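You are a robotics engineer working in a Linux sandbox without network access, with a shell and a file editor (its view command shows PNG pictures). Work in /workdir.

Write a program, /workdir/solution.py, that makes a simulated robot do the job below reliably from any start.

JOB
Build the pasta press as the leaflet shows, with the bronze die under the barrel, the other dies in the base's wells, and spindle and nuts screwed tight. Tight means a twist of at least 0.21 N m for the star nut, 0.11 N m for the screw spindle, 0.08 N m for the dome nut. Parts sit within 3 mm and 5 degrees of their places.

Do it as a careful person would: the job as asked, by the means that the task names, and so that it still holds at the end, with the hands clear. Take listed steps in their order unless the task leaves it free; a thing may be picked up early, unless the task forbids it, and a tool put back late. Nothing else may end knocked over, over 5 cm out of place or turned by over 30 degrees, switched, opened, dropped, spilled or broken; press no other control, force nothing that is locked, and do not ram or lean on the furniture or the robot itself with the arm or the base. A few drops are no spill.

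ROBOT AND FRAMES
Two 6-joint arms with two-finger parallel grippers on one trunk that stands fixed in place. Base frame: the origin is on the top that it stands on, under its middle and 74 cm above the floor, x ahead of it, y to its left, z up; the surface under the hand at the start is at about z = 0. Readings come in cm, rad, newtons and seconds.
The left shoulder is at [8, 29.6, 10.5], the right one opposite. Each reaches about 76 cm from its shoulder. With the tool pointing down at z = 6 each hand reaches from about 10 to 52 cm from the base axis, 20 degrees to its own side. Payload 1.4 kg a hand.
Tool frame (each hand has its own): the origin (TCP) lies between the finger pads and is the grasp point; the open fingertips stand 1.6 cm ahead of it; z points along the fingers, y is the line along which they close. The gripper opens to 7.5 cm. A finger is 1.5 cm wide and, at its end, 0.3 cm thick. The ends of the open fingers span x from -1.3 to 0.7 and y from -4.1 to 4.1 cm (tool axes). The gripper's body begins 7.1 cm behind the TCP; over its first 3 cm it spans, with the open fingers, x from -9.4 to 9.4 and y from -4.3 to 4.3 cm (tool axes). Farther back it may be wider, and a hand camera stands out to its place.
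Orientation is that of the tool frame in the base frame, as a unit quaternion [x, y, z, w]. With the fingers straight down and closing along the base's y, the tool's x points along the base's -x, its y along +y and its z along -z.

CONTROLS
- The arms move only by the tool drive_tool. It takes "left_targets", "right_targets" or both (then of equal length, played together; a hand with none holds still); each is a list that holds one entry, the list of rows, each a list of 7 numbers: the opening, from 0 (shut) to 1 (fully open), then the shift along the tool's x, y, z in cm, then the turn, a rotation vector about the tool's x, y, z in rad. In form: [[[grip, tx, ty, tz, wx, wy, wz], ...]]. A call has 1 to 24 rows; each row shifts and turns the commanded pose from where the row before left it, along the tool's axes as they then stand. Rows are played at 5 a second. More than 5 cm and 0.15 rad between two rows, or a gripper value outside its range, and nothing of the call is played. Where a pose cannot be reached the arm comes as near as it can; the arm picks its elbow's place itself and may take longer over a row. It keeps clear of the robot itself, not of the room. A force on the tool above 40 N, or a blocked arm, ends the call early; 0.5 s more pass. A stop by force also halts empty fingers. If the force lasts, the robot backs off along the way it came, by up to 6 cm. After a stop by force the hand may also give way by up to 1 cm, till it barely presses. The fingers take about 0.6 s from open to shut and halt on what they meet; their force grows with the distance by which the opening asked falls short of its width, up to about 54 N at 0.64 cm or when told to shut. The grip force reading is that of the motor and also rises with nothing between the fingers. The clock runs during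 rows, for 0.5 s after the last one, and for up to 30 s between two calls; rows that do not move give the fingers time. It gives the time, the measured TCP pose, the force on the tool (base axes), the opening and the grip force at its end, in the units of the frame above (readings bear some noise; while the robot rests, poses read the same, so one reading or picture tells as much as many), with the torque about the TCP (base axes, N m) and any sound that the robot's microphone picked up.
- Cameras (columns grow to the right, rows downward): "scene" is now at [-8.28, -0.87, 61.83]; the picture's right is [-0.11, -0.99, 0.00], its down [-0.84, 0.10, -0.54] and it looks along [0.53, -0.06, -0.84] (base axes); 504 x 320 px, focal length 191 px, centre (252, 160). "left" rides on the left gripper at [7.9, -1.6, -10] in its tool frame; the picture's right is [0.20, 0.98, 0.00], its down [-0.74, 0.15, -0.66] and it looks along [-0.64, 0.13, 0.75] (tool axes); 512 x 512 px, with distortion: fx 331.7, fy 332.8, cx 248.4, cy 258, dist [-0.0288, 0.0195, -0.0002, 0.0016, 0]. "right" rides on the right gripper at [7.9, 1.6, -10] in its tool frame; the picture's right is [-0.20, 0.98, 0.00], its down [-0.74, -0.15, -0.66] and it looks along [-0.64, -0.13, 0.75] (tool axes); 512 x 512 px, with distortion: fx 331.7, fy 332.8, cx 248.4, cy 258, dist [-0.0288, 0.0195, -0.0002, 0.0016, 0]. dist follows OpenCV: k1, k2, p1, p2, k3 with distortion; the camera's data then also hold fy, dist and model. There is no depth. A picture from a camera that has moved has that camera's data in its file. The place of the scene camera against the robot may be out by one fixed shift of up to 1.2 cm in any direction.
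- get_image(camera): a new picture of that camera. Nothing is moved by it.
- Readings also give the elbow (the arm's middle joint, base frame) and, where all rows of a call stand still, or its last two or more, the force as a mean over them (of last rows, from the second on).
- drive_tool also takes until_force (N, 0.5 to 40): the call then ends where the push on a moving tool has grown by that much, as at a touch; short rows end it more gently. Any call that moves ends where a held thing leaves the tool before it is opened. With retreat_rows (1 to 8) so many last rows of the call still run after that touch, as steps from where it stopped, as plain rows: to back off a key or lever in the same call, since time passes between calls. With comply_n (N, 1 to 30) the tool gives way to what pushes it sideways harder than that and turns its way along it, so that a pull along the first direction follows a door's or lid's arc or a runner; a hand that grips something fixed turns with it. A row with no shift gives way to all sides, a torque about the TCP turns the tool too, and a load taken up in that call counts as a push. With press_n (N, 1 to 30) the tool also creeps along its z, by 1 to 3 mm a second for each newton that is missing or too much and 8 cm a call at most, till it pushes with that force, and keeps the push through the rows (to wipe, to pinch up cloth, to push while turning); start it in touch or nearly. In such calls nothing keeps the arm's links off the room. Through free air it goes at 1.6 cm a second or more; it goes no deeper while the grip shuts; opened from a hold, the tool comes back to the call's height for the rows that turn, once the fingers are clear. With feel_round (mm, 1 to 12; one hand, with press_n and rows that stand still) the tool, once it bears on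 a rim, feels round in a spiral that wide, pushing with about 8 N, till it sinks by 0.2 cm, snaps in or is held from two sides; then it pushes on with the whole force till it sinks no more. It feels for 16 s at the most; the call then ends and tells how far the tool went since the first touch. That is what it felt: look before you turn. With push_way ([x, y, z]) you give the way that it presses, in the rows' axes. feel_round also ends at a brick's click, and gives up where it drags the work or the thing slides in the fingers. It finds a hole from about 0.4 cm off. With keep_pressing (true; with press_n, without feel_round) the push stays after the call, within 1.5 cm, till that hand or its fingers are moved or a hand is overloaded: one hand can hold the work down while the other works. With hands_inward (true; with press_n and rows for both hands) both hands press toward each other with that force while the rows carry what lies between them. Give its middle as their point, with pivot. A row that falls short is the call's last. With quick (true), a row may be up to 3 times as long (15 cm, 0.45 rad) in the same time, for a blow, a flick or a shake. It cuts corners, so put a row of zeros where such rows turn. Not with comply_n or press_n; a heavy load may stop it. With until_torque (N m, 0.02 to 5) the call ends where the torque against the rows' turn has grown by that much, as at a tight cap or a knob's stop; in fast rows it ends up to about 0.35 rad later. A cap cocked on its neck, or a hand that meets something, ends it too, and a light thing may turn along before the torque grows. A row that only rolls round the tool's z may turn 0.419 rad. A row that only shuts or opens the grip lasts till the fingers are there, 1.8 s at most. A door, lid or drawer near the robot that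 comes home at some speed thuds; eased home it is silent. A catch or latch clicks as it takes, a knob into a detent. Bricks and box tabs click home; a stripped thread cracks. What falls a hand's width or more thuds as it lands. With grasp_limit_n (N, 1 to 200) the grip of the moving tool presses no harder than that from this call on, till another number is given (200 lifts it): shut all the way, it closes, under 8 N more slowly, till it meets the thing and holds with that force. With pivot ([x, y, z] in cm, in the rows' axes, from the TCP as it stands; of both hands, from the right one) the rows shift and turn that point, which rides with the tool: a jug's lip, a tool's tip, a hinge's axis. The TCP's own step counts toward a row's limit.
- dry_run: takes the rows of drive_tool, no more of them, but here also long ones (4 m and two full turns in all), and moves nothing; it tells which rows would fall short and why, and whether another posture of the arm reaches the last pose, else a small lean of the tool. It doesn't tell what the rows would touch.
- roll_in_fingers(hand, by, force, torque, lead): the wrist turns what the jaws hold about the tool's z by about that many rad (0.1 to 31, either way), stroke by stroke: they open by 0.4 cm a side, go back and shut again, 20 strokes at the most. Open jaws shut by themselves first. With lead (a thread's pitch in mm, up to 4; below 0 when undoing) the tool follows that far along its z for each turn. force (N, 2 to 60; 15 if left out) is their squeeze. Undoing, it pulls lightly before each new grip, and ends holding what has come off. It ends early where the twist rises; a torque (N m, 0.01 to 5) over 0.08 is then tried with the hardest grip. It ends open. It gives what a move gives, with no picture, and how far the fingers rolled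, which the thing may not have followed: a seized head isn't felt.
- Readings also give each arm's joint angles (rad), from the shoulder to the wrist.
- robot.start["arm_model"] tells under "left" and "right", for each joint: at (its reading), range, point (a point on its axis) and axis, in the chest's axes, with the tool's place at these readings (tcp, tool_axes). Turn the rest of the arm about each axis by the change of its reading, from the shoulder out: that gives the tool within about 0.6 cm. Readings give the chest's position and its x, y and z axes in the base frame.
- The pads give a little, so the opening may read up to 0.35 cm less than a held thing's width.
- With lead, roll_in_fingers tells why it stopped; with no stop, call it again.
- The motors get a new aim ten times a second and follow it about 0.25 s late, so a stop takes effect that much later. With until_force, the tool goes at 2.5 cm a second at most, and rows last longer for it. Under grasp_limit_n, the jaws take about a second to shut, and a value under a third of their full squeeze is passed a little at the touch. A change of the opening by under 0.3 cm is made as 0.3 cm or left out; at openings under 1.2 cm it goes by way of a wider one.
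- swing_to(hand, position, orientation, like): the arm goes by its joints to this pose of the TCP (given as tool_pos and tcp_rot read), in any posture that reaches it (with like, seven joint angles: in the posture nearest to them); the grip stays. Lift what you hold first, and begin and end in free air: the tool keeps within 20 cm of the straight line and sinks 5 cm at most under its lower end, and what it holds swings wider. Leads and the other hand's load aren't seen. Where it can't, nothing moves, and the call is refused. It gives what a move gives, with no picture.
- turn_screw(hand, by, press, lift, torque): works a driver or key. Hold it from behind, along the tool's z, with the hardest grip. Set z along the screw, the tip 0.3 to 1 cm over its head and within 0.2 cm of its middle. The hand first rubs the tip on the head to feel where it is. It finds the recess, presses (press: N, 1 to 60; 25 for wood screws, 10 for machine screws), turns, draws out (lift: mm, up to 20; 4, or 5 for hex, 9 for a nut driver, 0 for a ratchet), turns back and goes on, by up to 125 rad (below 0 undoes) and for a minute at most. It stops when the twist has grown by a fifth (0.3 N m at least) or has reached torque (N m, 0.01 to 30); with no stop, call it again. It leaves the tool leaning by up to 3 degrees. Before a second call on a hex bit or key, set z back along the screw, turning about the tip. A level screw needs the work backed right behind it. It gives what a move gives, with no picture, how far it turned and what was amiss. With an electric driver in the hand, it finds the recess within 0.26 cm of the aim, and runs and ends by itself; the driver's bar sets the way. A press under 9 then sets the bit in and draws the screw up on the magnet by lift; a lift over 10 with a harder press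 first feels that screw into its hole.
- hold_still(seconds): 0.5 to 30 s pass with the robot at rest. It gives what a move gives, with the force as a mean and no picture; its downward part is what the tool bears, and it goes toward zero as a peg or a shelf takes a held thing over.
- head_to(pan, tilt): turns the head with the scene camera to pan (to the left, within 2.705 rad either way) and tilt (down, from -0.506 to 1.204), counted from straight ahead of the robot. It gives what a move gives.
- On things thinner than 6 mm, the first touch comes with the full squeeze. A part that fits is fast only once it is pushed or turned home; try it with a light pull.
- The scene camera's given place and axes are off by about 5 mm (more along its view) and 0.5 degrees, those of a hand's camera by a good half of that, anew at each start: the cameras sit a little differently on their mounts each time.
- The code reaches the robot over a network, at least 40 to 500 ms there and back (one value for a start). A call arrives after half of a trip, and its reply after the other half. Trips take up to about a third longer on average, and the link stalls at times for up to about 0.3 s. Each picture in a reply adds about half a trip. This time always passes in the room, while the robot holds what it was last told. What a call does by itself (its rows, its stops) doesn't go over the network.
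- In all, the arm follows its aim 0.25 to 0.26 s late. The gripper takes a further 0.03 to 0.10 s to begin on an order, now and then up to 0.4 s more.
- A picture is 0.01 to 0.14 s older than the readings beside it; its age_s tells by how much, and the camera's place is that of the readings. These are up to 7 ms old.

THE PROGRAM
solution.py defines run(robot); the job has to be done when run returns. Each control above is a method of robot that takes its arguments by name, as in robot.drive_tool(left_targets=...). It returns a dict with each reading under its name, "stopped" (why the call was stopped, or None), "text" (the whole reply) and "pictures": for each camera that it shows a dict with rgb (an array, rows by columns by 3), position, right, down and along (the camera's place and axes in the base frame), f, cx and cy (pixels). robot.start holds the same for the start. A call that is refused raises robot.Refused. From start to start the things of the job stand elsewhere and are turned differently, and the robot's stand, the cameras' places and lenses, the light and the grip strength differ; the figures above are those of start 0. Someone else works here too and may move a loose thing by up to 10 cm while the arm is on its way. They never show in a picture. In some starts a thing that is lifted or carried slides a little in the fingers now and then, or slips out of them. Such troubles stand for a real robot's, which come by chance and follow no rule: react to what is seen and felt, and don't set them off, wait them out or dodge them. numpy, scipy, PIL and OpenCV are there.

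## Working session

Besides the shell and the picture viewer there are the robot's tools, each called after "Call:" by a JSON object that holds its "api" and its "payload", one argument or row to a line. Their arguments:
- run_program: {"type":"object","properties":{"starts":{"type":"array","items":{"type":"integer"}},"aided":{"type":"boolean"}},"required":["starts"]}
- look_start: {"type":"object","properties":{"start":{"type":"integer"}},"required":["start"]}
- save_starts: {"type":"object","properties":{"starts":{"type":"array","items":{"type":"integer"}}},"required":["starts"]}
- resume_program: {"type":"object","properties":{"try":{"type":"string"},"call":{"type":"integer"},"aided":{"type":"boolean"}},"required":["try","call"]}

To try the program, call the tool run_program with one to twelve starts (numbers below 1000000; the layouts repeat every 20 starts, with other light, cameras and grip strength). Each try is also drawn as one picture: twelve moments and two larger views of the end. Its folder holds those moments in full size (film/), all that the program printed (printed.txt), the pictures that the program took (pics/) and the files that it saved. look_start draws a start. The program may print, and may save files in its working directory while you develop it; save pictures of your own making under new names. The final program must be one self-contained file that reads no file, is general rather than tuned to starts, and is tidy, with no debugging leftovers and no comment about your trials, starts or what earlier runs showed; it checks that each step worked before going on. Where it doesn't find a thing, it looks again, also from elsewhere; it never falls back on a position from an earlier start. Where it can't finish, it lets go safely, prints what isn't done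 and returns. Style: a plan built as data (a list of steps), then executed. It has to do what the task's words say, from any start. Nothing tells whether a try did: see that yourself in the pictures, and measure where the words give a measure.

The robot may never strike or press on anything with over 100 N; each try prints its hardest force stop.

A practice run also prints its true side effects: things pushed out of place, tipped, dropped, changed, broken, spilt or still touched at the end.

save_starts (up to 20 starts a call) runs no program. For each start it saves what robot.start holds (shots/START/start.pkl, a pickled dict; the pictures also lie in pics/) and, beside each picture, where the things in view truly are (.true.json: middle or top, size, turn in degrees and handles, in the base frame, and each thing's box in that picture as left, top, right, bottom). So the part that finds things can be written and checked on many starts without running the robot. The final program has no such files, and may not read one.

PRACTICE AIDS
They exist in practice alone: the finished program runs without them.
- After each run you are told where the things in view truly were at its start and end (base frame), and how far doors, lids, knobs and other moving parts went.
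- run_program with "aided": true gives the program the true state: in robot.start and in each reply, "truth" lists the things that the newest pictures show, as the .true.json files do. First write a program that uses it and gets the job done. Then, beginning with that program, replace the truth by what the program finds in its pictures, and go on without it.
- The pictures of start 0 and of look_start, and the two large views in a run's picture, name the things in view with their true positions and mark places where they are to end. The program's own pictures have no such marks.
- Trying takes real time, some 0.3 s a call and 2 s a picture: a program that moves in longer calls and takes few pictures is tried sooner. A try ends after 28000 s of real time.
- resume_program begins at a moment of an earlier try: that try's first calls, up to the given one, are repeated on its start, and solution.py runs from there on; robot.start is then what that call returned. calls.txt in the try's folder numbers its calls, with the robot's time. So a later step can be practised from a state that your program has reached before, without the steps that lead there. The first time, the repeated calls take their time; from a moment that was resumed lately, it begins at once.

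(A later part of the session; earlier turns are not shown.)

```bash
cd /workdir; cat src/20_parts.py src/25_plan.py src/75_scout.py; ls; ls tries 2>/dev/null | tail
```

```text
# ---------------------------------------------------------------- the parts

# The width between the fingers, their place on the thing, and the tool's azimuth in degrees.
Grip = namedtuple('Grip', 'width x y azimuth', defaults=(0.0, 0.0, 0.0))


@dataclass(frozen=True, eq=False)
class Kind:
    """A kind of thing. Its frame lies in the middle of its underside."""
    shape: tuple
    fold: int = 0       # how often it repeats in a full turn; 0 if it is round
    colour: str = ''
    grips: tuple = ()
    tips: float = 0.0   # height of the fingertips over its underside, when it is held
    tilts: tuple = ()   # of the tool, in degrees, the best first
    spare: tuple = ()   # grips that serve only to move it about the table
    lines: tuple = ()   # what shows of it, where its shape only keeps room for it
    stands: bool = True  # on the bare table

    @cached_property
    def core(self):
        """Points at which its colour is read."""
        if self.lines:
            return np.concatenate([np.linspace(a, b, 8)[1:-1] for a, b in np.linspace(SHEET[:2], SHEET[:1:-1], 7)[1:-1]])
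        s = self.shape[0]
        size = [0.75 * s.a, 0.75 * s.b, 0] if s.form == 'box' else (s.a + s.b) / 2 if s.b else 0.7 * s.a
        return ring(12) * size + [s.x, s.y, 0.3 * s.z0 + 0.7 * s.z1]

    @cached_property
    def skin(self):
        return skin(self.shape)

    @cached_property
    def height(self):
        return max(s.z1 for s in self.shape)

    @cached_property
    def size(self):
        return round(np.hypot(self.radius, self.height / 2))

    @cached_property
    def radius(self):
        return max(np.hypot(abs(s.x) + s.a, abs(s.y) + s.b) if s.form == 'box' else np.hypot(s.x, s.y) + s.a
                   for s in self.shape)


BOTH = (1, -1)
ROD = 6.2
WELL_X, WELL_Y = -7.4, 3.6
DIE = (tube(2.39, 0, 1.23), tube(2.25, 0.5, 1.38))
SHEET = ((0, 21, 0), (0, -21, 0), (15.2, -21, 25.8), (15.2, 21, 25.8))  # the corners of the leaning leaflet

# The square root of the light that a colour gives back, against that of the table.
TINTS = {'red': (0.77, 0.24, 0.17), 'brass': (0.7, 0.55, 0.22), 'bronze': (0.78, 0.5, 0.19), 'steel': (0.83, 0.75, 0.65),
         'white': (1.17, 1.18, 1.18), 'black': (0.27, 0.26, 0.26), 'wood': (0.84, 0.68, 0.49), 'paper': (1.0, 1.0, 1.0)}


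def ears(height):
    """The two rounded ends that go over the rods."""
    return tuple(solid for s in BOTH for solid in (tube(1.5, 0, height, y=s * ROD), mark(0.46, height, y=s * ROD)))


KINDS = {
    # The base's frame lies between its rods, with x toward its back.
    'base': Kind((box(7.62, 8.35, 0.35, 1.78, x=-3.0),)
                 + tuple(tube(0.39, 1.78, 21.4, y=s * ROD) for s in BOTH)
                 + tuple(tube(2.86, 1.78, 2.2, 2.48, WELL_X, s * WELL_Y) for s in BOTH), 1, 'red'),
    # The rack's frame lies in the middle of its row of pillars.
    'rack': Kind((box(5.7, 10.75, 0.05, 0.8, x=-3.5), tube(1.5, 0.8, 3.8, x=-6.5, y=-5.5),
                  box(1.75, 0.5, 0.8, 1.6, -6.2, 8.25), box(1.75, 0.5, 0.8, 1.6, -6.2, 2.75)), 1, 'wood'),
    'white die': Kind(DIE, 0, 'white', (Grip(4.8),), 0.4, (20, 30, 10, 40, 0)),
    'steel die': Kind(DIE, 0, 'steel', (Grip(4.8),), 0.4, (20, 30, 10, 40, 0)),
    'bronze die': Kind(DIE, 0, 'bronze', (Grip(4.8),), 0.6, (30, 40, 20, 45, 10, 0)),
    'short pillar': Kind((tube(1.0, 0, 5.5, 0.46),), 0, 'steel', (Grip(2.0),), 3.8, (62, 60, 58, 35, 20, 5)),
    'long pillar': Kind((tube(1.0, 0, 9.5, 0.46),), 0, 'steel', (Grip(2.0),), 5.2, (55, 60, 50, 40, 30)),
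    # The plate is pinched by the wall of its ring, so that the hand stays in front of the rods.
    'die plate': Kind((tube(3.56, 0, 1.38, 2.45), tube(2.5, 0, 0.85, 1.98))
                      + tuple(box(1.5, 1.6, 0, 1.38, y=s * 4.6) for s in BOTH) + ears(1.38),
                      2, 'red', tuple(Grip(1.56, -2.78 * np.sin(np.radians(a)), s * 2.78 * np.cos(np.radians(a)), s * a)
                                      for a in (40, 48) for s in BOTH), 0.25, (45, 40, 47, 30, 15, 0)),
    'barrel': Kind((tube(2.85, 0, 6.2, 2.53),), 0, 'brass', (Grip(5.7),), 3.2, (45, 50, 55, 35, 20)),
    'piston': Kind((tube(2.41, 0, 1.9), tube(0.9, 1.9, 4.97)), 0, 'white', (Grip(1.7),), 3.5, (30, 35, 25, 40)),
    'crosshead': Kind((box(1.5, ROD, 0, 1.6), tube(2.0, 0, 1.6), tube(1.48, 1.6, 2.1, 0.79)) + ears(1.6),
                      2, 'red', tuple(Grip(3.9, azimuth=a) for a in (90, 78, 102)), 0.35, (42, 47, 35, 20, 10, 0),
                      tuple(Grip(3.0, 0, y, 90) for y in (-3.5, 3.5, -5.2, 5.2))),
    'washer': Kind((tube(1.15, 0, 0.4, 0.46),), 0, 'brass', (Grip(2.4),), -0.35, (35, 40, 30, 45)),
    'star nut': Kind((tube(1.33, 0.69, 2.0, 0.43), tube(0.89, 0, 0.69))
                     + tuple(tube(0.56, 0.69, 2.0, x=x, y=y) for y, x, _ in 1.16 * ring(6)),
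                     6, 'black', (Grip(2.9, azimuth=30),), 0.55, (35, 40, 30, 45, 20, 10, 0)),
    'spindle': Kind((tube(1.6, 5.55, 8.4), tube(0.42, 0, 0.4), tube(0.58, 0.4, 5.55), tube(0.48, 8.4, 10.65),
                     tube(0.3, 10.65, 11.9)), 0, 'steel', (Grip(3.2),), 5.7, (50, 55, 45, 60), stands=False),
    'wheel': Kind((tube(4.5, 0, 0.95, 3.48, form='torus'), tube(1.2, 0, 2.4, 0.5)),
                  0, 'black', (Grip(2.4),), 1.1, (47, 44, 50, 35, 20, 10)),
    'dome nut': Kind((tube(1.26, 0, 1.1), tube(1.15, 1.1, 2.05, form='dome')),
                     0, 'brass', (Grip(2.5),), 0.25, (45, 42, 35, 20, 10)),
    'leaflet': Kind(tuple(box(8.5 - 0.95 * k, 21, 3.25 * k, 3.25 * (k + 1), x=8 + 0.95 * k) for k in range(8)), 1, 'paper',
                    lines=tuple(Solid('line', *p, *q) for p, q in zip(SHEET, SHEET[1:] + SHEET[:1]))),
}

ON_TABLE = ('leaflet', 'rack', 'base', 'die plate', 'crosshead', 'wheel', 'barrel', 'piston',
            'white die', 'steel die', 'bronze die', 'star nut', 'star nut', 'dome nut')
# What stands on the rack: kind and place.
RACK = (('long pillar', 0, 8.25, 0.8), ('short pillar', 0, 2.75, 0.8),
        ('long pillar', 0, -2.75, 0.8), ('short pillar', 0, -8.25, 0.8),
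        ('washer', -6.2, 8.25, 1.6), ('washer', -6.2, 2.75, 1.6), ('spindle', -6.5, -5.5, 0.8))

# The robot's own fixed parts: the camera's mast, which leans back, and the feet of the arms.
MAST = (tube(5, 0, 4), tube(2.8, 0, 10), tube(2.6, 10, 19, x=-1.6), tube(3.2, 19, 28, x=-4.5), tube(6, 28, 55, x=-8))
STAND = MAST[:4] + tuple(solid for s in BOTH for solid in (
    box(3.7, 10.1, 0, 0.6, 6, s * 30), box(3.7, 3.7, 0, 7, 6, s * 30), tube(4.8, 7, 14, x=6, y=s * 30)))
# The robot keeps the hands off the mast, and out of these boxes round an arm's foot, shoulder and upper arm.
GUARDS = (box(3.5, 10.1, 0, 6.5), box(3.1, 5.35, 6, 11, x=-0.3), box(3.3, 3.3, -3.3, 29))
FEET = tuple(GUARDS[0]._replace(x=6, y=s * 30) for s in BOTH)
SOLE = box(2.0, 15, 0, 5.5)  # a hand's camera needs this much room at the ends of a foot


# ---------------------------------------------------------------- the leaflet

@dataclass(frozen=True)
class Step:
    part: str
    onto: str           # the thing in whose frame the seat is given
    seat: tuple
    entry: float        # how far above its seat the part meets what guides it
    short: float = 0.0  # how far above its seat it is let go, or its thread takes
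    pitch: float = 0.0  # of that thread
    tight: float = 0.0  # the twist that it is to have, N m
    draw: float = 0.0   # how far the hand holds back on the way down, as a long bore that is pushed ahead wedges

    @property
    def heights(self):
        """Heights above the seat at which the hand has to be free."""
        return np.linspace(self.short, self.entry + 1.5, 2 + int(self.entry / 3))

    @property
    def end(self):
        """The height to which the part is lowered. It is pressed on, unless it is to drop the last bit."""
        return self.short - 0.25 if self.pitch or not self.short else self.short


PLAN = [
    Step('white die', 'base', (WELL_X, WELL_Y, 1.8), 0.4, short=0.25),
    Step('steel die', 'base', (WELL_X, -WELL_Y, 1.8), 0.4, short=0.25),
    Step('short pillar', 'base', (0, -ROD, 1.8), 19.8, draw=0.35),
    Step('short pillar', 'base', (0, ROD, 1.8), 19.8, draw=0.35),
    Step('die plate', 'base', (0, 0, 7.3), 14.3),
    Step('bronze die', 'die plate', (0, 0, 0.85), 0.55, short=0.2),
    Step('barrel', 'base', (0, 0, 8.7), 0.85, short=0.2),
    Step('piston', 'barrel', (0, 0, 0.85), 5.35, short=0.4),
    Step('long pillar', 'base', (0, -ROD, 8.7), 12.9, draw=0.35),
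    Step('long pillar', 'base', (0, ROD, 8.7), 12.9, draw=0.35),
    Step('crosshead', 'base', (0, 0, 18.2), 3.4),
    Step('washer', 'base', (0, -ROD, 19.8), 1.8, short=0.6),
    Step('washer', 'base', (0, ROD, 19.8), 1.8, short=0.6),
    Step('star nut', 'base', (0, -ROD, 20.2), 1.4, short=0.7, pitch=0.125, tight=0.21),
    Step('star nut', 'base', (0, ROD, 20.2), 1.4, short=0.7, pitch=0.125, tight=0.21),
    Step('spindle', 'crosshead', (0, 0, -3.35), 5.45, short=1.08, pitch=0.175, tight=0.11),
    Step('wheel', 'spindle', (0, 0, 8.4), 3.5),
    Step('dome nut', 'spindle', (0, 0, 10.8), 1.1, short=0.85, pitch=0.1, tight=0.08),
]


# ---------------------------------------------------------------- getting about and finding things

GAZES = ((0.0, 1.03), (0.45, 0.95), (-0.45, 0.95), (0.0, 0.8))  # pans and tilts of the head
SEARCH_VIEWS = 12


class Scout:
    """Brings the arms from place to place and keeps track of the things."""

    def __init__(self, robot):
        self.world = World(robot)

    def park(self, arm):
        if sweep(arm.goal - arm.rest) > 1:
            self.world.travel(arm, arm.rest)

    def park_both(self):
        first, second = self.world.arms
        with suppress(Blocked):  # the second may be in its way
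            self.park(first)
        self.park(second)
        self.park(first)

    def go(self, arm, goal, busy=(), width=None):
        """Brings an arm to joint readings; the other arm makes way for them, and for those in busy."""
        world, other = self.world, arm.partner
        try:
            if any(world.apart(arm, q, other.q) < ROOMY for q in [goal, *busy]):
                self.park(other)
            world.travel(arm, goal, width)
        except Blocked:
            log('blocked')  # DEBUG
            self.park_both()
            world.travel(arm, goal, width)

    def glance(self, arms, thing):
        """Looks at a thing and its neighbours from these hands; tells the share of each that is in sight."""
        world = self.world
        shares = world.study([world.look(arm) for arm in arms], world.near(thing.middle, 9), thing)
        return {other: share for other, share in shares.items() if share is not None}

    def inspect(self, arms, thing):
        """A glance that makes sure that the thing, and what stands on the table round it, are at their places."""
        for other, share in self.glance(arms, thing).items():
            if share < (SEEN if other is thing else GONE * (other.parent is None)) and other.name != 'leaflet':
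                if other.name not in BULKY and other.parent not in self.world.arms:
                    self.world.forget(other)
                raise Trouble(f'the {other.name} is not where it should be')

    def overview(self):
        """Parks the arms and goes over the table with the head. Tells which cells it has seen."""
        world, seen = self.world, False
        self.park_both()
        for gaze in GAZES:
            view = world.look_down(gaze)
            world.review(view)
            seen = seen | world.seen_cells(view)
            if not any(world.the(name).lost for name in BULKY):
                break
        if world.the('base').lost or world.the('rack').lost:
            raise Trouble('the base or the rack is nowhere to be seen')
        return seen

    def peer(self, point, arms):
        """Goes over the table round a point with the first of these hands that can. Tells which cells it has seen."""
        world, points = self.world, point + np.vstack([7 * ring(8), ORIGIN])
        spared = [thing for thing in world.near(point, 0) if thing.name != 'leaflet']
        for arm in arms:
            with suppress(Blocked):
                self.go(arm, world.vantage(arm, points, (24, 42), lambda eye: (eye - point)[2] / norm(eye - point) ** 1.5,
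                                           spared, [arm.partner.q]))
                view = world.look(arm)
                world.review(view)
                return world.seen_cells(view)
        return False

    def search(self):
        """Looks for all that is missing: where it was last, then near the other things where it has looked least."""
        world = self.world
        hope = np.where(self.overview(), 0.1, 1.0)
        hope *= np.max([np.exp(-((norm(CELLS - thing.middle) - thing.kind.radius) / 24) ** 2) for thing in world.loose], 0)
        hope *= np.max([np.exp(-(norm(CELLS - arm.foot[:3, 3]) / 45) ** 2) for arm in world.arms], 0)
        clues = [thing for thing in world.missing if thing.pose[:2, 3].any()]
        for thing in clues:
            hope *= 1 + 30 * np.exp(-(norm(CELLS - thing.middle) / 14) ** 2)
        for _ in range(SEARCH_VIEWS):
            if all(thing.name == 'leaflet' for thing in world.missing):
                return
            hope *= world.free_cells()
            odds = (cv2.GaussianBlur(hope.reshape(GRID.shape[:2]), (0, 0), 2).ravel() * (hope > 0)) ** 4
            point = clues.pop().middle if clues else world.random.choice(CELLS, p=odds / odds.sum())
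            log('search', [thing.name for thing in world.missing], point)  # DEBUG
            seen = self.peer(point, sorted(world.arms, key=lambda arm: norm(arm.foot[:3, 3] - point)))
            hope *= np.where(seen, 0.1, 1.0) * np.where(norm(CELLS - point) < 7, 0.4, 1.0)

    def survey(self):
        """Finds the things. Looking at some of them from each hand also tells the errors of that arm."""
        world = self.world
        self.overview()
        for arm in world.arms:
            outermost = min(world.loose, key=lambda thing: arm.side * thing.middle[1])
            for point in np.linspace(outermost.pose[:3, 3], world.the('base').pose[:3, 3], 3):
                self.peer(point, [arm])
            self.park(arm)
        if world.missing:
            self.search()
build.py
dev
pics
runs
shots
solution.py
src
src_v27
src_v29
src_v31
src_v32
start0
tmp
```

```bash
cd /workdir; sed -n 280,330p src/60_world.py; ls runs | tail -8; for r in 200 208 209; do echo == $r; grep -n "STEP\|TROUBLE" runs/032_start$r/log.txt | cut -c1-150; done
```

```text
        return arm.body(q, FULL_WIDTH).apart(arm.partner.body(other_q, FULL_WIDTH))

    def room_for(self, arm, width):
        """A measure of the room that an arm has, by its joint readings, with its fingers this wide."""
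        obstacles, other_q = self.obstacles(), arm.partner.q
        other = arm.partner.body(other_q, FULL_WIDTH)

        def room(q):
            body = arm.body(q, width)
            return min(body.gaps(obstacles).min(), body.apart(other), body.elbow_room, guard_room(arm.side, q, width, other_q))
        return room

    def back_off(self, arm):
        """Takes a hand out of close quarters."""
        arm.trim = np.zeros(6)
        arm.follow(arm.paced(self.exit(arm, arm.goal, self.room_for(arm, arm.width)), lambda q: 1.2))
        if arm.adrift:
            arm.realign()

    def travel(self, arm, goal, width=None):
        """Moves an arm to joint readings by a free way, the slower the less room there is.

        Once the hand is out in the open, its fingers go to width.
        """
        if arm.adrift:
            self.back_off(arm)
        tight, room = self.room_for(arm, arm.width), self.room_for(arm, width or arm.width)
        way_out, way_in = self.exit(arm, arm.goal, tight), self.exit(arm, goal, room)
        if room(way_out[-1]) < ROOMY - 0.3:
            way_out += self.exit(arm, way_out[-1], room)
        waypoints = self.route(arm, way_out[-1], way_in[-1], room)
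        arm.trim = np.zeros(6)
        path = arm.paced(way_out[1:] + waypoints + way_in[-2::-1], lambda q: np.clip(0.6 + 1.5 * tight(q), 0.8, 5.5))
        out = np.argmin(sweep(path - way_out[-1]))
        arm.follow(path, [arm.grip] * out + [width / FULL_WIDTH if width else arm.grip] * (len(path) - out))
        log('   travel', arm.name, twist(inv(arm.chain(goal)[0]) @ arm.pose), arm.astray)  # DEBUG
        if arm.astray:
            arm.realign()

    def exit(self, arm, q, room):
        """The best straight way from joint readings, upward or backward, to where there is room."""
        T, first, best = arm.chain(q)[0], room(q), (-np.inf, [q])
        for up, back, lean in ((1, 0, 0), (0, 1, 0), (0.6, 0.6, 0), (1, 0, 0.03), (-0.3, 1.1, 0), (0.3, 0.8, -0.03)):
            way, gaps = [q], [first]
            while gaps[-1] < ROOMY and len(way) < 16 and gaps[-1] > min(first, 0.6) - 0.25:
                size = len(way)
                step = arm.solve(shift(z=up * size) @ T @ pose(ry(lean * size), (0, 0, -back * size)))
                if step is None:
                    break
                way.append(step)
                gaps.append(room(step))
031_start162
031_start168
031_start169
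031_start177
032_start200
032_start208
032_start209
032_start217
== 200
201:  22   79.0 STEP 0 white die
222:  46  126.2 STEP 1 steel die
261:  89  209.4 STEP 2 short pillar
283: 120  280.9 STEP 3 short pillar
305: 151  351.3 STEP 4 die plate
331: 184  418.0 STEP 5 bronze die
341: 199  466.6 TROUBLE the left arm fell short
364: 230  528.3 STEP 6 barrel
396: 270  602.8 STEP 7 piston
402: 273  611.6 TROUBLE the piston is not where it should be
439: 306  679.7 STEP 8 long pillar
464: 339  751.2 STEP 9 long pillar
492: 372  815.8 STEP 10 crosshead
524: 411  890.5 STEP 11 washer
545: 439  946.0 STEP 12 washer
568: 467 1002.3 STEP 13 star nut
635: 584 1272.0 STEP 14 star nut
694: 703 1577.5 TROUBLE the star nut does not get tight
726: 740 1657.6 STEP 15 spindle
828: 891 2022.9 STEP 16 wheel
865: 924 2087.9 STEP 17 dome nut
938:1074 2467.4 TROUBLE the dome nut does not get tight
973:1111 2539.8 TROUBLE the fingers missed the dome nut
== 208
288:  40  138.0 STEP 0 white die
330:  76  223.9 STEP 1 steel die
356: 105  292.5 STEP 2 short pillar
378: 137  368.7 STEP 3 short pillar
417: 190  490.5 STEP 4 die plate
437: 215  551.4 TROUBLE the right arm cannot reach that far
442: 221  571.4 TROUBLE the right arm cannot reach that far
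480: 273  685.1 STEP 5 bronze die
504: 302  762.6 STEP 6 barrel
538: 345  863.6 STEP 7 piston
571: 380  940.1 STEP 8 long pillar
592: 409 1001.4 STEP 9 long pillar
616: 439 1063.9 STEP 10 crosshead
657: 493 1183.5 STEP 11 washer
681: 521 1245.0 STEP 12 washer
705: 550 1300.2 STEP 13 star nut
769: 665 1592.3 STEP 14 star nut
852: 819 2005.7 TROUBLE the star nut does not get tight
883: 859 2097.8 STEP 15 spindle
958: 992 2437.1 STEP 16 wheel
997:1028 2529.2 STEP 17 dome nut
1075:1187 2960.0 TROUBLE the dome nut does not get tight
== 209
238:  28   96.3 STEP 0 white die
259:  49  139.5 STEP 1 steel die
286:  81  208.4 STEP 2 short pillar
311: 114  272.5 STEP 3 short pillar
333: 145  337.3 STEP 4 die plate
362: 178  409.9 STEP 5 bronze die
386: 209  479.4 STEP 6 barrel
418: 248  548.2 STEP 7 piston
444: 280  608.9 STEP 8 long pillar
468: 313  673.7 STEP 9 long pillar
490: 342  728.2 STEP 10 crosshead
528: 397  835.4 STEP 11 washer
551: 426  891.2 STEP 12 washer
574: 454  937.2 STEP 13 star nut
636: 571 1200.6 STEP 14 star nut
707: 713 1514.5 STEP 15 spindle
791: 855 1844.5 STEP 16 wheel
834: 895 1911.3 STEP 17 dome nut
840: 903 1932.3 TROUBLE the right arm fell short
```

```bash
cd /workdir; F='approach\|travel\|option\|sight\|look\|slack'; echo == 200; sed -n '635,726p;865,1010p' runs/032_start200/log.txt | grep -v "$F" | cut -c1-170
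```

```text
== 200
 584 1272.0 STEP 14 star nut
 584 1272.0 grasp right 0.99 35 False
 591 1286.8 gripped 2.78 off [-0.4 0.4 0.2 mm 0.2 -0.0 -0.1 deg]
 602 1309.2 miss [-1.2 -0.2 0.2 mm -0.1 0.2 -0.0 deg] sd [0.2 0.3 0.2 mm 0.3 0.3 0.5 deg]
 605 1313.8 miss [-0.5 -0.4 -0.0 mm -0.1 0.0 -0.4 deg] sd [0.2 0.2 0.2 mm 0.2 0.3 0.4 deg]
 606 1317.7 in 0.29
 608 1317.7 seen [0.1 0.2 2.6 mm -0.5 0.1 -0.7 deg]
 609 1320.7 down [0.5 0.1 0.4 mm -0.4 -0.4 -0.6 deg]
 613 1325.9 started [0.02 0.73 0.  ]
 613 1325.9 stroke right 50.00 114.27
 621 1353.8    turned 0 False 112.45 0.68 0.17
 624 1361.5    turned 1 False 111.86 0.64 0.11
 627 1368.5    turned 2 False 111.39 0.60 0.10
 630 1375.7    turned 3 False 111.54 0.56 0.12
 633 1383.3    turned 4 False 112.25 0.52 0.14
 636 1390.9    turned 5 False 112.64 0.49 0.13
 640 1399.8    turned 6 False 112.89 0.45 0.13
 643 1407.7    turned 7 False 112.35 0.41 0.13
 646 1415.3    turned 8 False 112.00 0.37 0.12
 649 1423.1    turned 9 False 112.34 0.33 0.09
 652 1430.2    turned 10 False 112.67 0.29 0.12
 655 1437.9    turned 11 False 111.82 0.25 0.12
 659 1446.8    turned 12 False 112.82 0.21 0.13
 662 1453.8    turned 13 False 112.16 0.17 0.11
 665 1461.5    turned 14 False 112.22 0.13 0.12
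 668 1469.1    turned 15 False 111.93 0.10 0.13
 671 1480.1    turned 16 False 113.52 0.06 0.12
 674 1490.6    turned 17 False 113.74 0.02 0.13
 678 1501.2    turned 18 False 113.70 -0.02 0.15
 681 1511.2    turned 19 False 113.85 -0.06 0.12
 684 1520.9    turned 20 False 113.74 -0.10 0.11
 687 1532.3    turned 21 False 113.70 -0.14 0.17
 690 1542.4    turned 22 False 113.52 -0.18 0.11
 693 1552.6    turned 23 False 113.81 -0.22 0.12
 697 1563.4    turned 24 False 114.06 -0.26 0.12
 700 1573.4    turned 25 False 113.92 -0.30 0.14
 703 1577.5 check [0.02 0.08 0.  ] -0.34
 703 1577.5 TROUBLE the star nut does not get tight
 703 1577.5 SAVED 14 real 5479 cpu 127
 706 1585.8 grasp right 1.74 40 False
 714 1603.2 gripped 2.78 off [-0.2 0.5 0.3 mm 0.0 -0.2 0.4 deg]
 714 1603.2 down [0.1 1.1 -6.3 mm -0.0 -0.0 -30.5 deg]
 717 1608.7 started [0.01 0.09 0.  ]
 717 1608.7 stroke right 50.00 114.27
 723 1626.4    turned 0 False 111.38 0.68 0.15
 726 1634.1    turned 1 False 111.59 0.64 0.08
 729 1641.6    turned 2 False 111.37 0.60 0.44
 732 1648.2 STOPPED stopped in row 3 (right hand): the torque grew by the amount asked; the commanded pose is now the measured one
 732 1648.2    turned 3 True 19.98 0.56 -0.49
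 733 1649.4    more -1.47 -0.04 0.14
 734 1650.5    more -1.43 0.29 0.14
 735 1651.7    more -0.99 0.64 0.14
 736 1652.9    more 0.24 0.66 0.14
 740 1657.6 check [ 0.02 -0.02  0.  ] 0.56
 740 1657.6 SAVED 15 real 5805 cpu 133
 740 1657.6 STEP 15 spindle
 924 2087.9 STEP 17 dome nut
 924 2087.9 grasp right 1.11 45 False
 931 2103.4 gripped 2.31 off [-0.2 -1.4 0.1 mm -0.3 -0.1 -0.1 deg]
 941 2123.7 miss [-0.9 -0.3 0.6 mm -0.2 -0.1 0.0 deg] sd [0.3 0.3 0.2 mm 0.5 0.5 0.8 deg]
 942 2128.0 in 0.28
 944 2128.0 seen [-0.0 0.1 3.0 mm -0.4 -0.4 -0.5 deg]
 945 2131.4 down [-0.0 -0.3 0.7 mm -0.4 -0.5 -0.4 deg]
 949 2136.7 started [0.01 0.86 0.  ]
 949 2136.7 stroke right 70.00 108.27
 957 2166.5    turned 0 False 106.18 0.83 0.09
 960 2174.5    turned 1 False 107.82 0.80 0.13
 963 2181.9    turned 2 False 106.51 0.77 0.08
 966 2188.9    turned 3 False 107.28 0.75 0.14
 969 2196.5    turned 4 False 106.46 0.72 0.09
 972 2204.2    turned 5 False 107.59 0.69 0.14
 976 2212.9    turned 6 False 106.56 0.66 0.11
 979 2220.3    turned 7 False 106.44 0.63 0.11
 982 2227.7    turned 8 False 106.78 0.60 0.11
 985 2235.2    turned 9 False 106.72 0.57 0.11
 988 2242.1    turned 10 False 106.38 0.54 0.10
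 991 2249.5    turned 11 False 106.58 0.51 0.12
 995 2257.7    turned 12 False 106.43 0.48 0.08
 998 2265.2    turned 13 False 106.53 0.45 0.08
1001 2272.8    turned 14 False 107.84 0.42 0.15
1004 2280.2    turned 15 False 106.34 0.39 0.10
1007 2287.7    turned 16 False 106.84 0.36 0.09
1010 2295.0    turned 17 False 107.45 0.33 0.11
1014 2303.9    turned 18 False 106.72 0.30 0.08
1017 2311.0    turned 19 False 106.70 0.27 0.10
1020 2318.4    turned 20 False 106.72 0.24 0.04
1023 2325.9    turned 21 False 106.93 0.21 0.10
1026 2333.3    turned 22 False 106.72 0.18 0.10
1029 2340.9    turned 23 False 106.38 0.15 0.11
1033 2349.8    turned 24 False 107.64 0.12 0.12
1036 2357.4    turned 25 False 106.66 0.09 0.13
1039 2364.9    turned 26 False 106.25 0.06 0.18
1042 2374.5    turned 27 False 107.73 0.03 0.12
1045 2384.5    turned 28 False 107.56 0.00 0.13
1048 2394.2    turned 29 False 107.42 -0.03 0.14
1052 2404.6    turned 30 False 107.66 -0.06 0.10
1055 2413.7    turned 31 False 107.65 -0.09 0.13
1058 2422.8    turned 32 False 107.73 -0.12 0.10
1061 2432.4    turned 33 False 107.75 -0.15 0.19
1064 2442.0    turned 34 False 107.55 -0.18 0.14
1067 2451.7    turned 35 False 107.80 -0.21 0.13
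1071 2462.6    turned 36 False 107.57 -0.24 0.12
1074 2467.4 check [0.02 0.24 0.  ] -0.27
1074 2467.4 TROUBLE the dome nut does not get tight
1074 2467.4 SAVED 17 real 9230 cpu 184
1077 2476.4 grasp right 2.01 45 False
1085 2494.4 gripped 2.31 off [0.4 -0.1 -0.3 mm 0.2 -0.4 -0.0 deg]
1085 2494.4 down [-0.3 -0.2 -5.7 mm -0.0 -0.0 -39.6 deg]
1088 2500.1 started [0.02 0.3  0.  ]
1088 2500.1 stroke right 70.00 108.27
1095 2519.0 STOPPED stopped in row 5 (right hand): the held thing left the tool; the commanded pose is now the measured one
1095 2519.0    turned 0 True 50.71 0.83 -0.06
1096 2520.2    more -2.53 -0.06 0.12
1097 2521.3    more -1.69 0.16 0.12
1098 2522.5    more -0.37 0.08 0.12
1099 2523.7    more 0.81 0.05 0.12
1100 2524.8    more 2.26 0.11 0.12
1101 2526.0    more 3.35 0.11 0.12
1102 2527.2    more 4.32 0.18 0.12
1103 2528.3    more 5.61 0.17 0.12
1104 2529.5    more 6.43 0.19 0.12
1105 2530.6    more 7.60 0.12 0.12
1106 2531.8    more 9.03 0.16 0.12
1107 2533.0    more 10.19 0.17 0.12
1108 2534.1    more 11.36 0.17 0.12
1109 2535.3    more 12.29 0.17 0.12
1111 2539.8 forget dome nut
1111 2539.8 TROUBLE the fingers missed the dome nut
1111 2539.8 SAVED 17 real 9460 cpu 189
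1116 2549.4 search ['dome nut'] [ 35.86 -15.56  27.4 ]
1119 2556.2 stroke right 70.00 108.27
1125 2574.2    turned 0 False 106.10 0.82 0.09
1128 2581.6    turned 1 False 106.21 0.79 0.09
1131 2588.5    turned 2 False 106.24 0.76 0.10
1134 2595.9    turned 3 False 106.40 0.73 0.09
1137 2602.8    turned 4 False 106.15 0.70 0.09
1140 2609.9    turned 5 False 106.05 0.67 0.23
1144 2617.7 STOPPED stopped in row 5 (right hand): the torque grew by the amount asked; the commanded pose is now the measured one
1144 2617.7    turned 6 True 27.07 0.64 -0.14
1145 2618.8    more -3.26 0.16 0.09
1146 2620.0    more -2.68 0.66 0.09
1147 2621.2    more -1.59 0.79 0.09
1151 2626.8 check [0.01 0.22 0.  ] 0.63
1151 2626.8 SAVED 18 real 9811 cpu 195
```

```bash
cd /workdir; F='approach\|travel\|option\|sight\|look\|slack'; echo == 208; sed -n '997,1200p' runs/032_start208/log.txt | grep -v "$F" | cut -c1-170;  echo == 209; sed -n '834,1200p' runs/032_start209/log.txt | grep -v "$F" | cut -c1-170
```

```text
== 208
1028 2529.2 STEP 17 dome nut
1028 2529.2 grasp left 1.11 45 False
1037 2554.9 gripped 2.32 off [0.2 -0.2 0.3 mm 0.1 -0.2 0.1 deg]
1048 2582.6 miss [0.1 -0.1 0.4 mm 0.1 -0.4 -0.1 deg] sd [0.3 0.3 0.2 mm 0.5 0.4 0.8 deg]
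1049 2587.2 in 0.28
1051 2587.2 seen [0.2 -0.2 2.8 mm -0.4 -0.8 -0.2 deg]
1052 2591.2 down [0.6 -0.3 0.4 mm -0.4 -0.8 -0.1 deg]
1056 2596.8 started [0.   0.87 0.  ]
1056 2596.8 stroke left 70.00 102.27
1064 2628.2    turned 0 False 100.27 0.83 0.16
1067 2636.1    turned 1 False 100.82 0.81 0.13
1070 2644.0    turned 2 False 101.09 0.78 0.07
1073 2651.5    turned 3 False 100.55 0.75 0.09
1076 2659.4    turned 4 False 101.33 0.72 0.07
1079 2667.0    turned 5 False 101.34 0.69 0.08
1083 2676.4    turned 6 False 100.98 0.67 0.08
1086 2683.7    turned 7 False 100.78 0.64 0.09
1089 2691.6    turned 8 False 100.69 0.61 0.09
1092 2699.4    turned 9 False 100.72 0.58 0.09
1095 2706.7    turned 10 False 101.28 0.55 0.06
1098 2714.6    turned 11 False 101.04 0.53 0.13
1102 2724.1    turned 12 False 100.95 0.50 0.08
1105 2731.7    turned 13 False 101.32 0.47 0.11
1108 2739.5    turned 14 False 100.95 0.44 0.09
1111 2746.9    turned 15 False 100.61 0.41 0.12
1114 2754.8    turned 16 False 101.01 0.39 0.11
1117 2762.2    turned 17 False 100.75 0.36 0.09
1121 2771.5    turned 18 False 100.75 0.33 0.10
1124 2779.4    turned 19 False 101.77 0.30 0.10
1127 2787.3    turned 20 False 100.94 0.27 0.13
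1130 2795.3    turned 21 False 100.46 0.25 0.10
1133 2803.3    turned 22 False 101.45 0.22 0.06
1136 2811.2    turned 23 False 100.71 0.19 0.05
1140 2820.7    turned 24 False 100.73 0.16 0.09
1143 2828.5    turned 25 False 100.72 0.13 0.07
1146 2836.3    turned 26 False 100.89 0.11 0.09
1149 2844.2    turned 27 False 100.80 0.08 0.10
1152 2853.6    turned 28 False 101.93 0.05 0.10
1155 2863.4    turned 29 False 101.89 0.02 0.10
1159 2874.8    turned 30 False 102.08 -0.01 0.08
1162 2884.7    turned 31 False 101.59 -0.04 0.08
1165 2894.6    turned 32 False 101.70 -0.06 0.08
1168 2904.7    turned 33 False 101.75 -0.09 0.12
1171 2914.0    turned 34 False 102.14 -0.12 0.12
1174 2924.0    turned 35 False 101.51 -0.15 0.15
1178 2935.0    turned 36 False 101.73 -0.18 0.12
1181 2944.5    turned 37 False 101.80 -0.21 0.07
1184 2954.6    turned 38 False 102.21 -0.23 0.10
1187 2960.0 check [0.02 0.21 0.  ] -0.26
1187 2960.0 TROUBLE the dome nut does not get tight
1187 2960.0 SAVED 17 real 10129 cpu 226
1189 2967.6 grasp left 1.97 42 False
1197 2985.6 gripped 2.32 off [-0.8 -0.3 -0.5 mm -0.1 -0.2 -0.1 deg]
1197 2985.6 down [-0.1 -0.4 -6.1 mm -0.0 -0.0 -34.2 deg]
1200 2991.6 started [0.02 0.28 0.  ]
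1200 2991.6 stroke left 70.00 102.27
1207 3012.7 STOPPED stopped in row 7 (left hand): the held thing left the tool; the commanded pose is now the measured one
1207 3012.7    turned 0 True 67.22 0.83 -0.03
1208 3013.9    more -2.65 -0.13 0.12
1209 3015.3    more -1.54 0.15 0.12
1210 3016.6    more -0.50 0.15 0.12
1211 3017.9    more 0.98 0.10 0.12
1212 3019.2    more 1.68 0.17 0.12
1213 3020.5    more 3.00 0.17 0.12
1214 3021.9    more 4.41 0.16 0.12
1215 3023.2    more 5.34 0.15 0.12
1216 3024.5    more 6.36 0.15 0.12
1217 3025.8    more 7.95 0.14 0.12
1218 3027.2    more 8.78 0.18 0.12
1219 3028.6    more 10.12 0.17 0.12
1220 3029.9    more 10.93 0.15 0.12
1221 3031.1    more 12.34 0.11 0.12
1222 3032.5    more 13.70 0.08 0.12
1225 3040.1 STOPPED stopped in row 6 (left hand): the held thing left the tool; the commanded pose is now the measured one
1225 3040.1    turned 1 True 62.81 0.81 -0.07
1226 3041.3    more -1.59 -0.04 0.12
1227 3042.7    more -0.77 0.14 0.12
1228 3044.0    more 0.17 0.14 0.12
1229 3045.4    more 1.17 0.13 0.12
1230 3046.7    more 2.75 0.13 0.12
1231 3048.1    more 3.78 0.12 0.12
1232 3049.4    more 4.62 0.16 0.12
1233 3050.8    more 5.64 0.15 0.12
1234 3052.2    more 6.93 0.14 0.12
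1235 3053.5    more 8.01 0.13 0.12
1236 3054.8    more 9.43 0.12 0.12
1237 3056.1    more 10.44 0.17 0.12
1238 3057.4    more 11.62 0.15 0.12
1239 3058.7    more 12.88 0.13 0.12
1240 3060.2    more 14.20 0.17 0.12
1243 3067.7    turned 2 False 99.85 0.79 0.07
1246 3075.5    turned 3 False 100.15 0.76 0.09
1249 3082.8    turned 4 False 100.06 0.73 0.10
1252 3090.2    turned 5 False 99.89 0.71 0.11
1256 3099.7    turned 6 False 99.91 0.68 0.21
1259 3106.5 STOPPED stopped in row 3 (left hand): the torque grew by the amount asked; the commanded pose is now the measured one
1259 3106.5    turned 7 True 15.77 0.65 -0.09
1260 3107.8    more -2.92 0.29 0.10
1261 3109.1    more -2.19 0.79 0.10
1265 3115.9 check [0.02 0.21 0.  ] 0.65
1265 3115.9 SAVED 18 real 10739 cpu 235
== 209
 895 1911.3 STEP 17 dome nut
 895 1911.3 grasp right 5.26 0 True
 903 1932.3 TROUBLE the right arm fell short
 903 1932.3 SAVED 17 real 6973 cpu 176
 910 1944.8 grasp right 12.00 0 True
 918 1969.7 gripped 2.44 off [-0.4 0.8 -0.3 mm -0.0 -0.2 0.1 deg]
 925 1981.6 grasp left 1.31 45 False
 937 2007.4 gripped 2.46 off [0.1 0.2 -0.2 mm -0.0 -0.3 -0.0 deg]
 947 2028.6 miss [1.0 -0.2 0.3 mm -0.2 0.1 0.0 deg] sd [0.3 0.2 0.2 mm 0.4 0.4 0.8 deg]
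 950 2032.5 miss [-0.1 -0.6 0.0 mm -0.0 0.1 0.0 deg] sd [0.3 0.2 0.2 mm 0.3 0.4 0.8 deg]
 951 2035.7 in 0.27
 953 2035.7 seen [-0.0 -0.0 2.9 mm -0.9 0.4 0.1 deg]
 954 2038.1 down [0.2 0.1 0.2 mm -0.8 0.4 0.1 deg]
 958 2042.6 started [0.01 0.86 0.  ]
 958 2042.6 stroke right 70.00 114.27
 966 2061.6    turned 0 False 112.60 0.83 0.11
 969 2068.8    turned 1 False 112.52 0.80 0.11
 972 2075.9    turned 2 False 113.76 0.77 0.15
 975 2083.2    turned 3 False 113.81 0.74 0.10
 978 2090.4    turned 4 False 112.96 0.71 0.10
 981 2097.1    turned 5 False 112.99 0.68 0.12
 985 2105.1    turned 6 False 113.69 0.65 0.13
 988 2112.3    turned 7 False 112.85 0.61 0.11
 991 2119.1    turned 8 False 113.67 0.58 0.12
 994 2125.8    turned 9 False 112.81 0.55 0.13
 997 2132.7    turned 10 False 113.06 0.52 0.09
1000 2139.9    turned 11 False 112.94 0.49 0.11
1004 2148.5    turned 12 False 112.93 0.46 0.10
1007 2155.7    turned 13 False 112.96 0.43 0.09
1010 2162.4    turned 14 False 112.81 0.39 0.08
1013 2169.3    turned 15 False 113.08 0.36 0.12
1016 2176.5    turned 16 False 112.75 0.33 0.09
1019 2183.6    turned 17 False 113.71 0.30 0.14
1023 2191.3    turned 18 False 112.59 0.27 0.16
1026 2198.2    turned 19 False 112.98 0.24 0.08
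1029 2205.4    turned 20 False 112.91 0.21 0.10
1032 2213.0    turned 21 False 114.00 0.17 0.17
1035 2220.3    turned 22 False 113.45 0.14 0.52
1038 2226.1 STOPPED stopped in row 4 (right hand): the torque grew by the amount asked; the commanded pose is now the measured one
1038 2226.1    turned 23 True 12.83 0.11 0.06
1039 2227.2    more -3.79 0.62 0.11
1040 2228.2    more -3.42 0.89 0.11
1044 2232.0 check [0.02 0.13 0.  ] 0.11
1044 2232.0 SAVED 18 real 8248 cpu 204
```

```bash
cd /workdir; ls runs/032_start200 runs/032_start200/film; sed -n '958,972p' runs/032_start200/calls.txt | cut -c1-700; echo; sed -n '967,978p' runs/032_start209/calls.txt | cut -c1-700; cat tmp/t3.py; cat tmp/looks.py | head -40
```

```text
runs/032_start200:
calls.pkl
calls.txt
film
film.png
log.txt
looks.pkl
pics
printed.txt
solution.py
st

runs/032_start200/film:
00_0s.png
01_71s.png
02_134s.png
03_288s.png
04_453s.png
05_659s.png
06_907s.png
07_1129s.png
08_1391s.png
09_1855s.png
10_2285s.png
11_2633s.png
958 2170.3 s drive_tool
959 2171.8 s drive_tool
960 2174.5 s drive_tool
961 2178.3 s drive_tool
962 2179.3 s drive_tool
963 2181.9 s drive_tool
964 2185.2 s drive_tool
965 2186.2 s drive_tool
966 2188.9 s drive_tool
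967 2192.3 s drive_tool
968 2194.0 s drive_tool
969 2196.5 s drive_tool
970 2199.9 s drive_tool
971 2201.4 s drive_tool
972 2204.2 s drive_tool

967 2065.0 s drive_tool
968 2066.3 s drive_tool
969 2068.8 s drive_tool
970 2072.0 s drive_tool
971 2073.3 s drive_tool
972 2075.9 s drive_tool
973 2079.3 s drive_tool
974 2080.5 s drive_tool
975 2083.2 s drive_tool
976 2086.6 s drive_tool
977 2087.8 s drive_tool
978 2090.4 s drive_tool
"""command (tracked) against reading, per call: t3.py RUN a b"""
from looks import *
run,a,b=sys.argv[1],int(sys.argv[2]),int(sys.argv[3]); C=calls(run)
rd=lambda r,h:pose(Rotation.from_quat(r[h+'_tcp_rot']).as_matrix(),r[h+'_tool_pos']); cmd={h:rd(C[0][2],h) for h in SIDES}
for nm,kw,r,n in C[1:]:
    for h in SIDES:
        if nm=='swing_to' and kw['hand']==h: cmd[h]=pose(Rotation.from_quat(kw['orientation']).as_matrix(),kw['position']); rows=[0]
        else:
            rows=kw.get(h+'_targets',[[]])[0]
            for row in rows: cmd[h]=cmd[h]@pose(Rotation.from_rotvec(row[4:]).as_matrix(),row[1:4])
        if not rows: continue
        T=rd(r,h); q=joints_for(SIDES[h],T); qc=joints_for(SIDES[h],cmd[h])
        if a<=n<=b: print(n,nm[:5],h,len(rows),T[:3,3].round(1),'cmd-pos',(10*(cmd[h]-T)[:3,3]).round(0),'q',q.round(2),'dq',None if qc is None else (1000*(qc-q)).round(0),'F',r[h+'_force'],r[h+'_wrist_torque'],{k:v for k,v in kw.items() if k.startswith('until')},'STOP'*bool(r['stopped']),[k for k in r if 'out of' in k])
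        if r['stopped'] or any('out of' in k for k in r): cmd[h]=T
import sys,glob,pickle,cv2,json; sys.path.insert(0,'/workdir/dev'); sys.path.insert(0,'/workdir/tmp')
from rig import *
def folder(run): return sorted(glob.glob(f'/workdir/runs/{run}*'))[0]
def stream(f):
    f=open(f,'rb')
    while True:
        try: yield pickle.load(f)
        except (EOFError,pickle.UnpicklingError): return
def calls(run): return list(stream(folder(run)+'/calls.pkl'))
def views(run,ids):
    """n -> (cam, view, world, shares)"""
    run=folder(run); L={l[0]:l for l in stream(run+'/looks.pkl') if l[0] in ids}; P={n:r for nm,k,r,n in stream(run+'/calls.pkl') if nm=='get_image'}; out={}
    files=dict(zip(P,sorted((f for f in glob.glob(run+'/pics/*.png') if '/000_' not in f),key=lambda f:int(f.split('/')[-1].split('_')[0]))[-len(P):]))
    for n in sorted(L):
        _,cam,vp,w,sh=L[n]; p=P[n]['pictures'][cam]
        if 'rgb' not in p: p['rgb']=cv2.imread(files[n])[:,:,::-1].copy()
        v=View(p,w.head if cam=='scene' else w.arms[cam=='right'].camera); v.pose=vp; out[n]=(cam,v,w,sh)
    return out
def tile(n,cam,v,w,sh,c=None,half=None,size=400,t=None,dots=True):
    H,W=v.rgb.shape[:2]
    if c is None: c,half=(W/2,H/2),W/2
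    S=size/(2*half)*(1 if cam=='scene' else -1); M=np.array([[S,0,size/2-S*c[0]],[0,S,size/2-S*c[1]]])
    im=cv2.warpAffine(v.rgb[:,:,::-1],M,(size,size),flags=cv2.INTER_CUBIC)
    for u,s in zip(w.things,sh):
        if s is None or not dots: continue
        for p in Match(v,u.kind.lines or u.kind.shape,u.pose,np.zeros((6,1)),u.middle,w.cover(v.eye,[u])).edges(np.zeros(1))[1]:
            q=M@[*p,1]; cv2.circle(im,(int(q[0]*16),int(q[1]*16)),16,(0,255,255) if u is t else (0,255,0) if s>SEEN else (255,0,255),-1,cv2.LINE_AA,4)
    cv2.putText(im,f'{n} {cam}',(5,15),0,.5,(255,255,255),1); return im
def sheet(tiles,cols=4):
    while len(tiles)%cols and len(tiles)>cols: tiles.append(0*tiles[0])
    cv2.imwrite('/workdir/tmp/m0.png',np.vstack([np.hstack(tiles[i:i+cols]) for i in range(0,len(tiles),cols)]))
```

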